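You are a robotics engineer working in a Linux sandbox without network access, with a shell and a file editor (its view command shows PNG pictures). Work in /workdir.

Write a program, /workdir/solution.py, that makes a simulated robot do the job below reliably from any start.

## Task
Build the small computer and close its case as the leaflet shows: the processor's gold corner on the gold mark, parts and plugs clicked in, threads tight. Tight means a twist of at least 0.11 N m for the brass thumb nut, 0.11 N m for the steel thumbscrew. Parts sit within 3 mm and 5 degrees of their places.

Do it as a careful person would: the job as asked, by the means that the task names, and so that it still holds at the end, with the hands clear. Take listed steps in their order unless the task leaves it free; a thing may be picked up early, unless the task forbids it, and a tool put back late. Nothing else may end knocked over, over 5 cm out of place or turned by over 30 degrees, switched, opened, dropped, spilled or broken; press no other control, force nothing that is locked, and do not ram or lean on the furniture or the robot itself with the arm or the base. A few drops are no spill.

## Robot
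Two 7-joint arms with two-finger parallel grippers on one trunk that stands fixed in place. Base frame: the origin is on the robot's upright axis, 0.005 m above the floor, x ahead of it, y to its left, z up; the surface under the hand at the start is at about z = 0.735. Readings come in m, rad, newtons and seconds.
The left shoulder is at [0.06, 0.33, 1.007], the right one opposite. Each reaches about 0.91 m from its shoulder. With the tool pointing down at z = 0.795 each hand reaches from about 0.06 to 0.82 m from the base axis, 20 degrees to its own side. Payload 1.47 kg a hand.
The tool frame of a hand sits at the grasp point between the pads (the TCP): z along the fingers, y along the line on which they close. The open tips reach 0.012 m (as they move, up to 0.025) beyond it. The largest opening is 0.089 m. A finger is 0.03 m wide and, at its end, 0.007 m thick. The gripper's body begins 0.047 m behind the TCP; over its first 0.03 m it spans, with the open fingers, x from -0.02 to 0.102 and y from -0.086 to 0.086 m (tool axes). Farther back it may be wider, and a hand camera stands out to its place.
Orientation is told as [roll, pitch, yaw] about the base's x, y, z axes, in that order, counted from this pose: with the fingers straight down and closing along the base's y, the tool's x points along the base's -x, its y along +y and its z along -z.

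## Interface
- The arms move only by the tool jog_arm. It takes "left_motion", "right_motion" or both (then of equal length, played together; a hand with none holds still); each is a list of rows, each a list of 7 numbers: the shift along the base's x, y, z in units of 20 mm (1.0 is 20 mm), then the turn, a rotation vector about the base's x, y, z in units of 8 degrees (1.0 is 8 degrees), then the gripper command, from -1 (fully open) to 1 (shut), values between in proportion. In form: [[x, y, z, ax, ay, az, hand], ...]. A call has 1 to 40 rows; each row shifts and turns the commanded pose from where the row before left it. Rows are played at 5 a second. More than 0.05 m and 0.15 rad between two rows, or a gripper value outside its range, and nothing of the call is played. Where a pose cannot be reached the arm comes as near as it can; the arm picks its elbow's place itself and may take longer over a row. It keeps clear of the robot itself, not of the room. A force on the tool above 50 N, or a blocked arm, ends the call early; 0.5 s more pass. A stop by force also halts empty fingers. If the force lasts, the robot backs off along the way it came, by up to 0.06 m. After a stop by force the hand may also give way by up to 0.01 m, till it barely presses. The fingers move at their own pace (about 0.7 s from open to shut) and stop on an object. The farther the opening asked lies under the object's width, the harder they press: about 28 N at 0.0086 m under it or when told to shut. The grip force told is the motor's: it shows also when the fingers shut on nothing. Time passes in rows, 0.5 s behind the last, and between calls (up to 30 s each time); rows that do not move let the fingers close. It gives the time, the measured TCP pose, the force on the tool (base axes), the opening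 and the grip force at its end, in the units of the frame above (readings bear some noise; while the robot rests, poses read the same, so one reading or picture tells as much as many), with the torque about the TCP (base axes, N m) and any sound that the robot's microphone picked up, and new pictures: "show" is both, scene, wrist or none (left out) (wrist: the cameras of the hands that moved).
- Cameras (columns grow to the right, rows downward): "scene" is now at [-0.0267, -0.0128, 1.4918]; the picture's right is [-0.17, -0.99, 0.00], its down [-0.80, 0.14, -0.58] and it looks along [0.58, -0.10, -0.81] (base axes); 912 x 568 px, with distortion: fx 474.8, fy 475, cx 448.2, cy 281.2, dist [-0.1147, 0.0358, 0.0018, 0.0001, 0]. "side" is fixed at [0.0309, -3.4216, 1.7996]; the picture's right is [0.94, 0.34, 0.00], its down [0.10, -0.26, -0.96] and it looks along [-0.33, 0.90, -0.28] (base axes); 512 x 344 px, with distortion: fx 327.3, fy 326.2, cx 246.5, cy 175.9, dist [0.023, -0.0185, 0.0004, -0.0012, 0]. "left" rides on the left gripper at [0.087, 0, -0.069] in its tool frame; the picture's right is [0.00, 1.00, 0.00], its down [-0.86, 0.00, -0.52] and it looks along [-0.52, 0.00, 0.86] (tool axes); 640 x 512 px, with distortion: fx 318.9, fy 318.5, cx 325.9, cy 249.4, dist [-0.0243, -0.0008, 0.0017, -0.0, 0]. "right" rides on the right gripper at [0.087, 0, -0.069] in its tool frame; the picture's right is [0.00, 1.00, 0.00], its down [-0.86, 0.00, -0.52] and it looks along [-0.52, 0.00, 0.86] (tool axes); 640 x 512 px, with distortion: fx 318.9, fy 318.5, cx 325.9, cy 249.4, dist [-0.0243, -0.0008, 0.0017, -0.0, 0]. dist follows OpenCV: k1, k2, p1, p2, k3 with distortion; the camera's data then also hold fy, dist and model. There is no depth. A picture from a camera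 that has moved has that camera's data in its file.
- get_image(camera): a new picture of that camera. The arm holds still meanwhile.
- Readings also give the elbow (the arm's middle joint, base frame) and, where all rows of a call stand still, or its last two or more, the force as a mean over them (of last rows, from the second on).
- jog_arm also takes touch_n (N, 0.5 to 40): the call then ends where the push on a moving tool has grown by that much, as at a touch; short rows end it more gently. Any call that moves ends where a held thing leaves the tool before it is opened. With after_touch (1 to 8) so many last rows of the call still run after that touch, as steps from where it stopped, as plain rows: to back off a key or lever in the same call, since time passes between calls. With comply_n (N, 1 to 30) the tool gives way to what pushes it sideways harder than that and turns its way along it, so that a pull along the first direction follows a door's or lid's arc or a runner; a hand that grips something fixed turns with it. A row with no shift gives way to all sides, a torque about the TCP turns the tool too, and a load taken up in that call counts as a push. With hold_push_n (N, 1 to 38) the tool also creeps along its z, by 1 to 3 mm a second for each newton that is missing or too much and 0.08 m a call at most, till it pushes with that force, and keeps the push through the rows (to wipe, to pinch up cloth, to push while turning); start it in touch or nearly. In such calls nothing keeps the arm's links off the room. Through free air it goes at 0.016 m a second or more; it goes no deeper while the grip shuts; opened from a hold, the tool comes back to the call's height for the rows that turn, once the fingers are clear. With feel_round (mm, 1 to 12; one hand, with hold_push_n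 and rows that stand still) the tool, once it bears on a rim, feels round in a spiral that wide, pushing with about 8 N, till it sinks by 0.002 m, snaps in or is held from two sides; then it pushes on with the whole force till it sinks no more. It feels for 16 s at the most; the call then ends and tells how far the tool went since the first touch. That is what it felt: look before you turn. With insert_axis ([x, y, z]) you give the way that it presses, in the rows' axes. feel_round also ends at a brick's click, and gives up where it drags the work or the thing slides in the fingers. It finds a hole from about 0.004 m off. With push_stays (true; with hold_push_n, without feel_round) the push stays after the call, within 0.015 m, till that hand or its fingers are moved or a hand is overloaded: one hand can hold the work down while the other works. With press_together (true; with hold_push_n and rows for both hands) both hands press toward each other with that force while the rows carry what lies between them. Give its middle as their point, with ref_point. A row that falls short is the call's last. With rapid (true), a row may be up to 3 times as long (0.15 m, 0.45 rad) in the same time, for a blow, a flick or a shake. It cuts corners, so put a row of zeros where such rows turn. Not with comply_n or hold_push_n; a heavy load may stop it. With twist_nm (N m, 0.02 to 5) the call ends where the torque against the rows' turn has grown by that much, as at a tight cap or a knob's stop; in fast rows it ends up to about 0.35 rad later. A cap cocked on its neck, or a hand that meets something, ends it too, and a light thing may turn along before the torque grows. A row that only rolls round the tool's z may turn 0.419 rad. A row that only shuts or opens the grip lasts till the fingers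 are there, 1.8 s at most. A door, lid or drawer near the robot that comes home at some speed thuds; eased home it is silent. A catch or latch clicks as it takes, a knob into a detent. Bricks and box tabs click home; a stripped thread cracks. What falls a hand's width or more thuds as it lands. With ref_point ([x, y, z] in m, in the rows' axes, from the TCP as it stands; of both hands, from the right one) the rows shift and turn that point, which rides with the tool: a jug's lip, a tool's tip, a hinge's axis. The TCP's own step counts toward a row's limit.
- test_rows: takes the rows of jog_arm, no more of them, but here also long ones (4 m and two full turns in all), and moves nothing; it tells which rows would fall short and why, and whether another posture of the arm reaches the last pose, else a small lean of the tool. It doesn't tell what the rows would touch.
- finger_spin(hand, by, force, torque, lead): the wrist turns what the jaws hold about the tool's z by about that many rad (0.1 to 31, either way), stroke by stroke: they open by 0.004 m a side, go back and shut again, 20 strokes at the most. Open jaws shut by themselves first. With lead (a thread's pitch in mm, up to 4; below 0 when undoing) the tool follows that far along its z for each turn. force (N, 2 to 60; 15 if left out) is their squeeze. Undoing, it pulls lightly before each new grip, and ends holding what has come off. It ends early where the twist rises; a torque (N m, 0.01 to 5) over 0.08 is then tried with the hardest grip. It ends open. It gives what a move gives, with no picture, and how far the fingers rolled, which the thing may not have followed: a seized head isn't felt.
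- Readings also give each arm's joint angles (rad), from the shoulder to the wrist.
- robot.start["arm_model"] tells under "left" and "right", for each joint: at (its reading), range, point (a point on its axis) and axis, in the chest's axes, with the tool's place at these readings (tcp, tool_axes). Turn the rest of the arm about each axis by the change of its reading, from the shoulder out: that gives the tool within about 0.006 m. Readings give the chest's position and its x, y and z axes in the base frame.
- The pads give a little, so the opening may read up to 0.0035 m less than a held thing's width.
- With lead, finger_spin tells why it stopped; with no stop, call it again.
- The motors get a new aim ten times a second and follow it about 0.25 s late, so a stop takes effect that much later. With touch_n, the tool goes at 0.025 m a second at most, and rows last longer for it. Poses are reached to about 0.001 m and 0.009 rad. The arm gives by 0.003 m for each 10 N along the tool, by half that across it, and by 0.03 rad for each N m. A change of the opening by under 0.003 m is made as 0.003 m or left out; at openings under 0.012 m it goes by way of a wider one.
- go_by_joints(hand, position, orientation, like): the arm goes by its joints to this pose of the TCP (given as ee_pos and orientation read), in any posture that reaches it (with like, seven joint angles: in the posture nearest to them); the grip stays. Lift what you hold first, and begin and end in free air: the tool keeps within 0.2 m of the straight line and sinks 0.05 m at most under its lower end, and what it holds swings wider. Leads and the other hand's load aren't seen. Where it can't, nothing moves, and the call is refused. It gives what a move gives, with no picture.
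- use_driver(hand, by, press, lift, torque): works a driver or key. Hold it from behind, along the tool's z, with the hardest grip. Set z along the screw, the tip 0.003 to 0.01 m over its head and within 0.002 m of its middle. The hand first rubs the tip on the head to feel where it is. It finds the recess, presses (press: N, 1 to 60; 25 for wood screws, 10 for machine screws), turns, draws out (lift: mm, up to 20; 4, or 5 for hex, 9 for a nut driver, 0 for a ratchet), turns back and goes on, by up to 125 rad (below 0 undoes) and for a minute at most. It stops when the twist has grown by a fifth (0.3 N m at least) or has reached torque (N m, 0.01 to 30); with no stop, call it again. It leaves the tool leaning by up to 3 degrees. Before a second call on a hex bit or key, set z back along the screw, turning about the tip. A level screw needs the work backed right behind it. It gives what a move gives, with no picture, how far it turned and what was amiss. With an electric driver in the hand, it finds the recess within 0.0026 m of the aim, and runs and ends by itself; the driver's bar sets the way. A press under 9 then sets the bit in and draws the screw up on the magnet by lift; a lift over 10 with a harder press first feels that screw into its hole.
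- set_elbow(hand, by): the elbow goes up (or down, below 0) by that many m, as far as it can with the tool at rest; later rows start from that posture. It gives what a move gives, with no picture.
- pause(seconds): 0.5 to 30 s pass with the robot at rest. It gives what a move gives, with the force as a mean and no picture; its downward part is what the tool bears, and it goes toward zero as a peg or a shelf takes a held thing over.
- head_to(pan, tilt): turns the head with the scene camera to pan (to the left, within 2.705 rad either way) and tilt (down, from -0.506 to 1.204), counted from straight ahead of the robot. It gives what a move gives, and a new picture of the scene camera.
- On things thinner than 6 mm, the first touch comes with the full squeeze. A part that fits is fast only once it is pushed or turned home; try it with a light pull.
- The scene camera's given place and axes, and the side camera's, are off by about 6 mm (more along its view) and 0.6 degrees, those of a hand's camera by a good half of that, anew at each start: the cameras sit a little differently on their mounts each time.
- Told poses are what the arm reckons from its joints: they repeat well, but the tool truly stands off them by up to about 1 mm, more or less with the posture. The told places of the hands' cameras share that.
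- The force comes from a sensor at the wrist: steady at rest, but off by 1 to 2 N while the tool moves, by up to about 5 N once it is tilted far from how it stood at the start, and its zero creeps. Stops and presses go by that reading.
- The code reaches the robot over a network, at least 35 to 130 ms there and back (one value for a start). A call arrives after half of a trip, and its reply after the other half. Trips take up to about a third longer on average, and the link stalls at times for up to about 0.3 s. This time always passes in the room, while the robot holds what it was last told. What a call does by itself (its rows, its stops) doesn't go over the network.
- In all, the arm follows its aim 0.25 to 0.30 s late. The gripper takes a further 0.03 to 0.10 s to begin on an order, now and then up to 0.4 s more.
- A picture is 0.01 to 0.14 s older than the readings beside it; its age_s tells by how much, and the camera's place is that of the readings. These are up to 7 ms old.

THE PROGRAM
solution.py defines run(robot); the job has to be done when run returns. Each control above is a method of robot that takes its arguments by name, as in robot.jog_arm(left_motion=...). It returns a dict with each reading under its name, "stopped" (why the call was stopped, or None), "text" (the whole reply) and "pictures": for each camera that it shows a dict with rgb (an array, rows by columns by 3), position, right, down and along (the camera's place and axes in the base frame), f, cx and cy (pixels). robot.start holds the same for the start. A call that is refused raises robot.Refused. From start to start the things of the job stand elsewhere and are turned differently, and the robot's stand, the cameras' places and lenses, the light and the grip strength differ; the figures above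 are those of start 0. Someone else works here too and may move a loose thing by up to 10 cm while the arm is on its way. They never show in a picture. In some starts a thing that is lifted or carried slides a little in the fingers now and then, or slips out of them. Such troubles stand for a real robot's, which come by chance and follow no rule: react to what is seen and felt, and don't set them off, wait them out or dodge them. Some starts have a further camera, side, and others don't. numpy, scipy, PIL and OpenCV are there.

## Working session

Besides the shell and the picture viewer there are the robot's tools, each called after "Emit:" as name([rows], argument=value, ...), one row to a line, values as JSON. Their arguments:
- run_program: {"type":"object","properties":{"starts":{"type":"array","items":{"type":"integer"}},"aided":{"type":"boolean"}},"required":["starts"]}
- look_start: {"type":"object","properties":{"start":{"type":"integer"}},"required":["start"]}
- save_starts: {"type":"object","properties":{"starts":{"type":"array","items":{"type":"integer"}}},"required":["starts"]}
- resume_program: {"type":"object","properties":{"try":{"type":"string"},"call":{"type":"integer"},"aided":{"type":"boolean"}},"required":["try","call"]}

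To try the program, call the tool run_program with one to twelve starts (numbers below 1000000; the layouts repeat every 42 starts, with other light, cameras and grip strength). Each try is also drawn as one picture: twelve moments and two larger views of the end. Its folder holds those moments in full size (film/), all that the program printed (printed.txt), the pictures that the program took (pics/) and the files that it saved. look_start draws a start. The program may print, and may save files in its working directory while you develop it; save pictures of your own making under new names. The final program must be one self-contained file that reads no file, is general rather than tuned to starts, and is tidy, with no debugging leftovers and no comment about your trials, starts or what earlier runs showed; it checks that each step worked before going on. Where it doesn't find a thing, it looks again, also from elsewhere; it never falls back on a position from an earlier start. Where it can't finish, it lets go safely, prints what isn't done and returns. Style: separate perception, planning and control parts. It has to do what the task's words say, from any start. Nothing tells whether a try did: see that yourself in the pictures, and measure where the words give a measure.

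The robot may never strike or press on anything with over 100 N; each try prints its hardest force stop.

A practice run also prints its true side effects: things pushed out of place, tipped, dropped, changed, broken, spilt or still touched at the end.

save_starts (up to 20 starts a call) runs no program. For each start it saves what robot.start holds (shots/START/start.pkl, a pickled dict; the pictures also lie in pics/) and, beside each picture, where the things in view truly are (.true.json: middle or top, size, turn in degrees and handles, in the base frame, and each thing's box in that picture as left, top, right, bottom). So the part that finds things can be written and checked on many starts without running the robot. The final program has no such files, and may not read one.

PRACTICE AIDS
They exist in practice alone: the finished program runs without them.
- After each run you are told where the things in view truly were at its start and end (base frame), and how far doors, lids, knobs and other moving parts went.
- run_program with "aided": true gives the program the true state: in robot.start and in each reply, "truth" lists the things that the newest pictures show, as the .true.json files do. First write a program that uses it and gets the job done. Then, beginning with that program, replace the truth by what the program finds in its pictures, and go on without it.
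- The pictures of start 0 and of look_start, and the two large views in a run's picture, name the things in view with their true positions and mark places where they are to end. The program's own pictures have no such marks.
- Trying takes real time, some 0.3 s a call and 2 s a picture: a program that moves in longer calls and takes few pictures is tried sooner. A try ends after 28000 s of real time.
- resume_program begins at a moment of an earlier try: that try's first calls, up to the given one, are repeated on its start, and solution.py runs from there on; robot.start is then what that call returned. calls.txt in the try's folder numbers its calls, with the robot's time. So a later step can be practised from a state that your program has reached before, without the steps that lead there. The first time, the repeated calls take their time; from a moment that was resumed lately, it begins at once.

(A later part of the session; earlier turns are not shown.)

```bash
cd /workdir && tar czf backups/src_0730.tgz src && cp solution.py /tmp/before_tidy.py && diff solution.py /tmp/w.py | grep '^>' | cut -c3- | tail -n +231; sed -n 1,30p dev/lab.py; ls dev | tr '\n' ' '
```

```text
                      + 0.25].at(inverse(part.T))
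            grips = [grip for grip in pinch(tips, along, closing, round(width / MM, 1),
                                            3 / min(bite, 15 - abs(aside)) + 30 * lever + abs(lean))
                     if all(gripper_shape(grip.width + slack).at(grip.T).clearance(scenery, 0.002) > 0.2 * MM
                            for slack in (3 * MM, 0))]
            if grips and gripper_shape(grips[0].width + 1.5 * MM).at(grips[0].T).clearance(part.shape,
                                                                                           0.002) > 0.5 * MM:
    """The grips that have room on a part beside a first one: each with its twin, its opening and a cost for
    little room.
    """
                found.append((new, twin, min(new.width + TAKING_SLACK, WIDEST),
                              4 * max(0, 1.5 - room / MM) - 50 * room))
        self.parked = {hand: Reach(hand.kinematics, scene.obstacles()).posture([self.parking(hand)])[0]
                       for hand in hands}
        return sum(1 + (gap(T, tool)[1] < 0.1)
                   for other, tool in self.failures if other is hand and gap(T, tool)[0] < 0.12)
        places, radii = Reach(partner.kinematics, None,
                              load=partner.load).balls(partner.joints if partner_joints is None else partner_joints)
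        return Reach(hand.kinematics, self.scene.obstacles(hand.part, without),
                     (places[:, :count], radii[:count]), load or hand.load)
        return bool(cheapest(self.stances(hand.part, shift(z=0.002) @ T, hand,
                                          hand.grip, upward, twins=hand.part.twins[:1])))
        """A pose at which the held part touches the bench in a free place, or None.

        It is turned otherwise after each failure.
        """
        spots = apply(scene.case.T,
                      [(x, y, 0.02) for x in np.arange(-0.17, 0.16, 0.03) for y in np.arange(-0.5, 0.52, 0.03)])
        for spot in spots[np.argsort(0.05 * np.linalg.norm(spots - hand.aim[:3, 3], axis=1)
                                     - np.minimum(room, 0.06))[:40]]:
                lowest = Shape.join([part.shape,
                                     gripper_shape(hand.grip.width).at(hand.grip.T)]).at(lying).corners()[:, 2].min()
            costs = {key: min([cost, *(stance.cost for stance in self.takings(part, *key, costs))])
                     for key, cost in costs.items()}
        best = cheapest(stance for key, cost in costs.items() if np.isfinite(cost)
                        for stance in rated(*key, cost, twins))
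        grips = sorted(loose_grips(part, scenery),
                       key=lambda grip: grip.cost + finger_room([part.T @ grip.T], grip.width, scenery)[1])
        loose = (stance for grip in grips for hand in self.hands
                 for stance in rated(hand, grip, 1, part.twins[:1]) if np.isfinite(stance.cost))
                ways = [self.seating(part, stance.hand, stance.grip),
                        *self.takings(part, stance.hand, stance.grip, costs)]
                    and all(placed.at(shift(*share * step)).clearance(scenery) > overlap
                            for share in (0.25, 0.5, 0.75, 1)))
            return np.minimum(scenery.distance(points + step + 0.012 * Z),
                              0.04).mean() - 0.5 * max(0, stretch - EASY_REACH)
        steps = sorted((distance * way[:3, :3] @ unit(length) for distance in (0.045, 0.02) for way in turns(16)),
                       key=gain, reverse=True)
                              for stance in self.stances(part, part.T, hand, grip, backward,
                                                         [shift(*step) @ part.T], part.twins[:1]))
                  for x, y,
                  yaw in itertools.product((0, 0.05, -0.05, 0.1, 0.16), (-0.43, -0.47, -0.39, -0.32), (-90, 90))]
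                        for stance in self.stances(hood, hood.T, self.hands[1], grip,
                                                   backward, self.carrying(hood, hood.T, T)))
        spread = facing(unit(given[:3, 2] - taken[:3, 2]),
                        given[:3, 2] + taken[:3, 2] + 0.01 * given[:3, 0], giver.part.middle)
            T = (shift(*apply(self.scene.case.T, (-0.05, y, 0.06)))
                 @ turn(Z * yaw * DEG) @ turn(Y * roll * DEG) @ toward_taker)
        for T, surcharge in self.meeting_poses(giver, taken,
                                               alone) if part.meeting is None else [(case @ part.meeting, 0)]:
                beside, before = (self.reach(taking.hand, joints, part, hands_meet=True),
                                  backward(T @ taken, 2 * APPROACH))
                way = [beside.above(before), before,
                       *(later @ taken for later in (T, *self.carrying(part, T, case @ part.seat)))]
        """A route to the first of some sights of a target (direction, distance, camera sides) that the hand can
        get to.
        """
        raised = Reach(partner.kinematics, self.scene.obstacles()).posture([shift(z=0.04) @ partner.aim],
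                                                                           partner.joints, 20)[0]
            poses = [T for T in (tool_to_see(target, direction, distance, side) for side in sides)
                     if reach.hand_room(T) > 0.022]
            joints, cost, T = min(((*reach.posture([T], hand.joints, backhand=0), T) for T in poses),
                                  key=lambda option: option[1], default=(0, np.inf, 0))
            crossing = max(0, (unit(holder.kinematics.shoulder - target) - unit(hand.kinematics.shoulder - target))
                           @ direction)
        return self.route_to_see(hand, target, [(direction, distance, [side * unit(np.cross(Z, direction)) - Z
                                                                       for side in (0, -1, 1, -9, 9)])
                                                for _, direction,
                                                distance in sorted(sights, key=lambda sight: sight[0])])
        """Goes through postures by the joints.

        With a load the robot refuses some wide swings; those are made in halves.
        """
        hand.glide(*(T @ hand.grip.T for T in way), pace=0.08,
                   **({} if hand.part.meeting is None else {"touch_n": LEAD_PULL}))
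        sights = [(bearing(yaw_of(T) / DEG, tilt), distance, [-Z, T[:3, 1], -T[:3, 1]])
                  for tilt in (55, 40) for distance in (0.32, 0.42)]
        return [view for y in (-0.09, 0.09) if not self.scene.hood.seated
                for view in self.view_from(hand, apply(T, (0.05, y, 0)), sights)]
        """Looks for a part that is not where it was thought to be: by its trace, round that place, then all
        over the bench.
        """
            if (part is scene.hood and not part.home
                and scene.find_near(part, [flat_pose(*part.T[:2, 3], scene.level, yaw_of(part.T))], 90, views)):
        near = [other for other in self.scene.loose_parts()
                if other is not part and other.placed.distance(part.centre) < part.size + 0.03]
        """Goes in along the fingers, shuts them and checks that they hold the part.

        If not, it may lie a little deeper.
        """
        # a board stands out round the lid; a held part cannot give way
        if part.shape is PROCESSOR or self.planner.partner(hand).part:
        """Lifts the held part with a light pull.

        If it does not come, it is on its thread already or else it is let go.
        """
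            way = (planner.carrying(part, part.T, case @ part.meeting)
                   if gap(part.T, case @ part.berth)[0] > 0.03 else [])
        meeting, cost, taking = min(meetings, key=lambda option: option[1] + option[2].cost,
                                    default=(None, np.inf, None))
            self.scene.follow(part, [view], (1.2, 1.2, 0.5), 0.7,
                              facing(unit(part.centre - view.eye), Z, part.centre), (3, 3, 2, 1, 1, 1))
        """Lowers the held part until it rests in its seat.

        Where it sticks it is wiggled ever wider; past the rim it is also pushed.
        """
            if (hand.clicked or lowest < floor
                and (radius > MM or lowest < rim and part.meeting is None and part.shape is not SCREW)):
        """Presses down, harder step by step, until there is a click or the tool has sunk to a height; tells how
        low it got.
        """
        """Presses the held part home and tells whether it clicked.

        If not, it must rest squarely and be fit for a press on its top.
        """
        """Lifts the opened fingers off a part.

        A plug's lead may hang on them, so they first slide out from under it.
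        """
        """Starts the thread, then turns stroke by stroke with a new grip on its axis; tells whether it ran down
        and ended tight.
        """
        axis, grip = min(itertools.product(axes, part.grips),
                         key=lambda pair: gap(pair[0] @ pair[1].T, hand.T)[1] + 0.01 * pair[1].cost)
            self.carry(hand, case.T @ shift(-part.standoff, 0, part.depth + HOVER) @ place,
                       [stance.tool(case.T @ part.seat), *stance.later])
        seat, zero, hand.clicked, part.origin = (case.T @ place, hand.force, False,
                                                 ("case", shift(z=part.rest / 2) @ place))
            if hand.part and (hand.part is not part or part.engaged
                              or hand.fumbles > (2 if self.planner.is_free(part) else ATTEMPTS)):
            hand = (next((hand for hand in self.hands if hand.part), None)
                    or self.pick(part, lambda: self.planner.picking(part, costs)).hand)
import glob,os,sys,pickle,time
os.makedirs('/tmp/t',exist_ok=True); os.chdir('/tmp/t')
for _f in sorted(glob.glob('/workdir/src/*.py'))+['/workdir/dev/devlog.py']: exec(compile(open(_f).read(),_f,'exec'))
os.chdir('/workdir'); sys.path.insert(0,'/workdir/dev')
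from tools import mont
np.set_printoptions(precision=2,suppress=True,linewidth=200,legacy='1.25')
log=print
def load_view(f,mounts=None):
    d=pickle.load(open(f,'rb')); v=View.__new__(View); v.touch=None; v.__dict__.update(d); v.blinds=Shape(*d['blinds']); v.mount=np.eye(4) if mounts is None else mounts[v.side]; v.name=os.path.basename(f)[2:-4]; v.n=int(v.name.split('_')[0]); return v
def load_run(run,mounts=None,pat='*'):
    return sorted((load_view(f,mounts) for f in glob.glob(f'/workdir/runs/{run}/v_{pat}.pkl')),key=lambda v:v.n)
def gam(im,g=0.7): return (255*(im/255.)**g).astype(np.uint8)
def upright(v,im):
    d=v.T[2,:2] if v.T[2,2]>-0.95 else v.T[0,:2]
    if abs(d[1])>abs(d[0]): return np.ascontiguousarray(im if d[1]<0 else im[::-1,::-1])
    return np.ascontiguousarray(np.rot90(im,1 if d[0]>0 else -1))
def onz(v,uv,z):
    n=cv2.undistortPoints(np.array(uv,float).reshape(-1,1,2),v.K,v.dist).reshape(-1,2); r=np.c_[n,np.ones(len(n))]@v.T[:3,:3].T
    return v.eye+r*((z-v.eye[2])/r[:,2])[:,None]
def overlay(v,S,scenery,scale=3,g=0.7,crop=None,pad=8,size=None,dots=True):
    e=Edges(v,S,scenery,2.5)
    if not len(e.points): crop=crop or (0,0,640,512)
    x0,y0,x1,y1=crop or (*np.maximum(e.pixels.min(0)-pad,0).astype(int),*(e.pixels.max(0)+pad).astype(int))
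    if size: scale=size/max(x1-x0,y1-y0)
    im=cv2.resize(gam(v.rgb[y0:y1,x0:x1,::-1],g),None,fx=scale,fy=scale,interpolation=cv2.INTER_CUBIC)
    if len(e.points) and dots:
        pl,st=peaks(e.response(3)); ok=(st*(abs(pl)<0.8)).max(1)>0.4
        for q,o in zip((e.pixels-(x0,y0)+.5)*scale-.5,ok): cv2.circle(im,tuple((q*8).astype(int)),7 if scale>1.5 else 3,(255,255,0) if o else (255,0,255),-1,cv2.LINE_8,3)
    return upright(v,im)
C0.pkl ba.py base0.py carries.py carries2.py case2.py clicks.py collect1.py collect2.py devlog.py dry.sh ev.py exp.py exp_ref.py fake.py felt.py fits.py full.py keep.sh l.sh lab.py m_case.txt m_case2.txt map.py meas.py q.sh ref.pkl refan.py rep.py show.sh slips.py strokes.py sum.py sum_survey.py t_case.py t_clicks.py t_cool.py t_dry.py t_fan.py t_far.py t_far2.py t_far3.py t_grips.py t_h1.py t_h2.py t_held.py t_orient.py t_pl4.py t_pl5.py t_plugs.py t_plugs2.py t_plugs3.py t_plugs4.py t_plugs5.py t_proc.py t_room.py t_round.py t_seat.py t_spots.py t_survey.py t_take.py t_where.py t_wide.py tools.py tune.py tune_parts.out tune_parts.py views.py wrap.py x_stiff.py 
```

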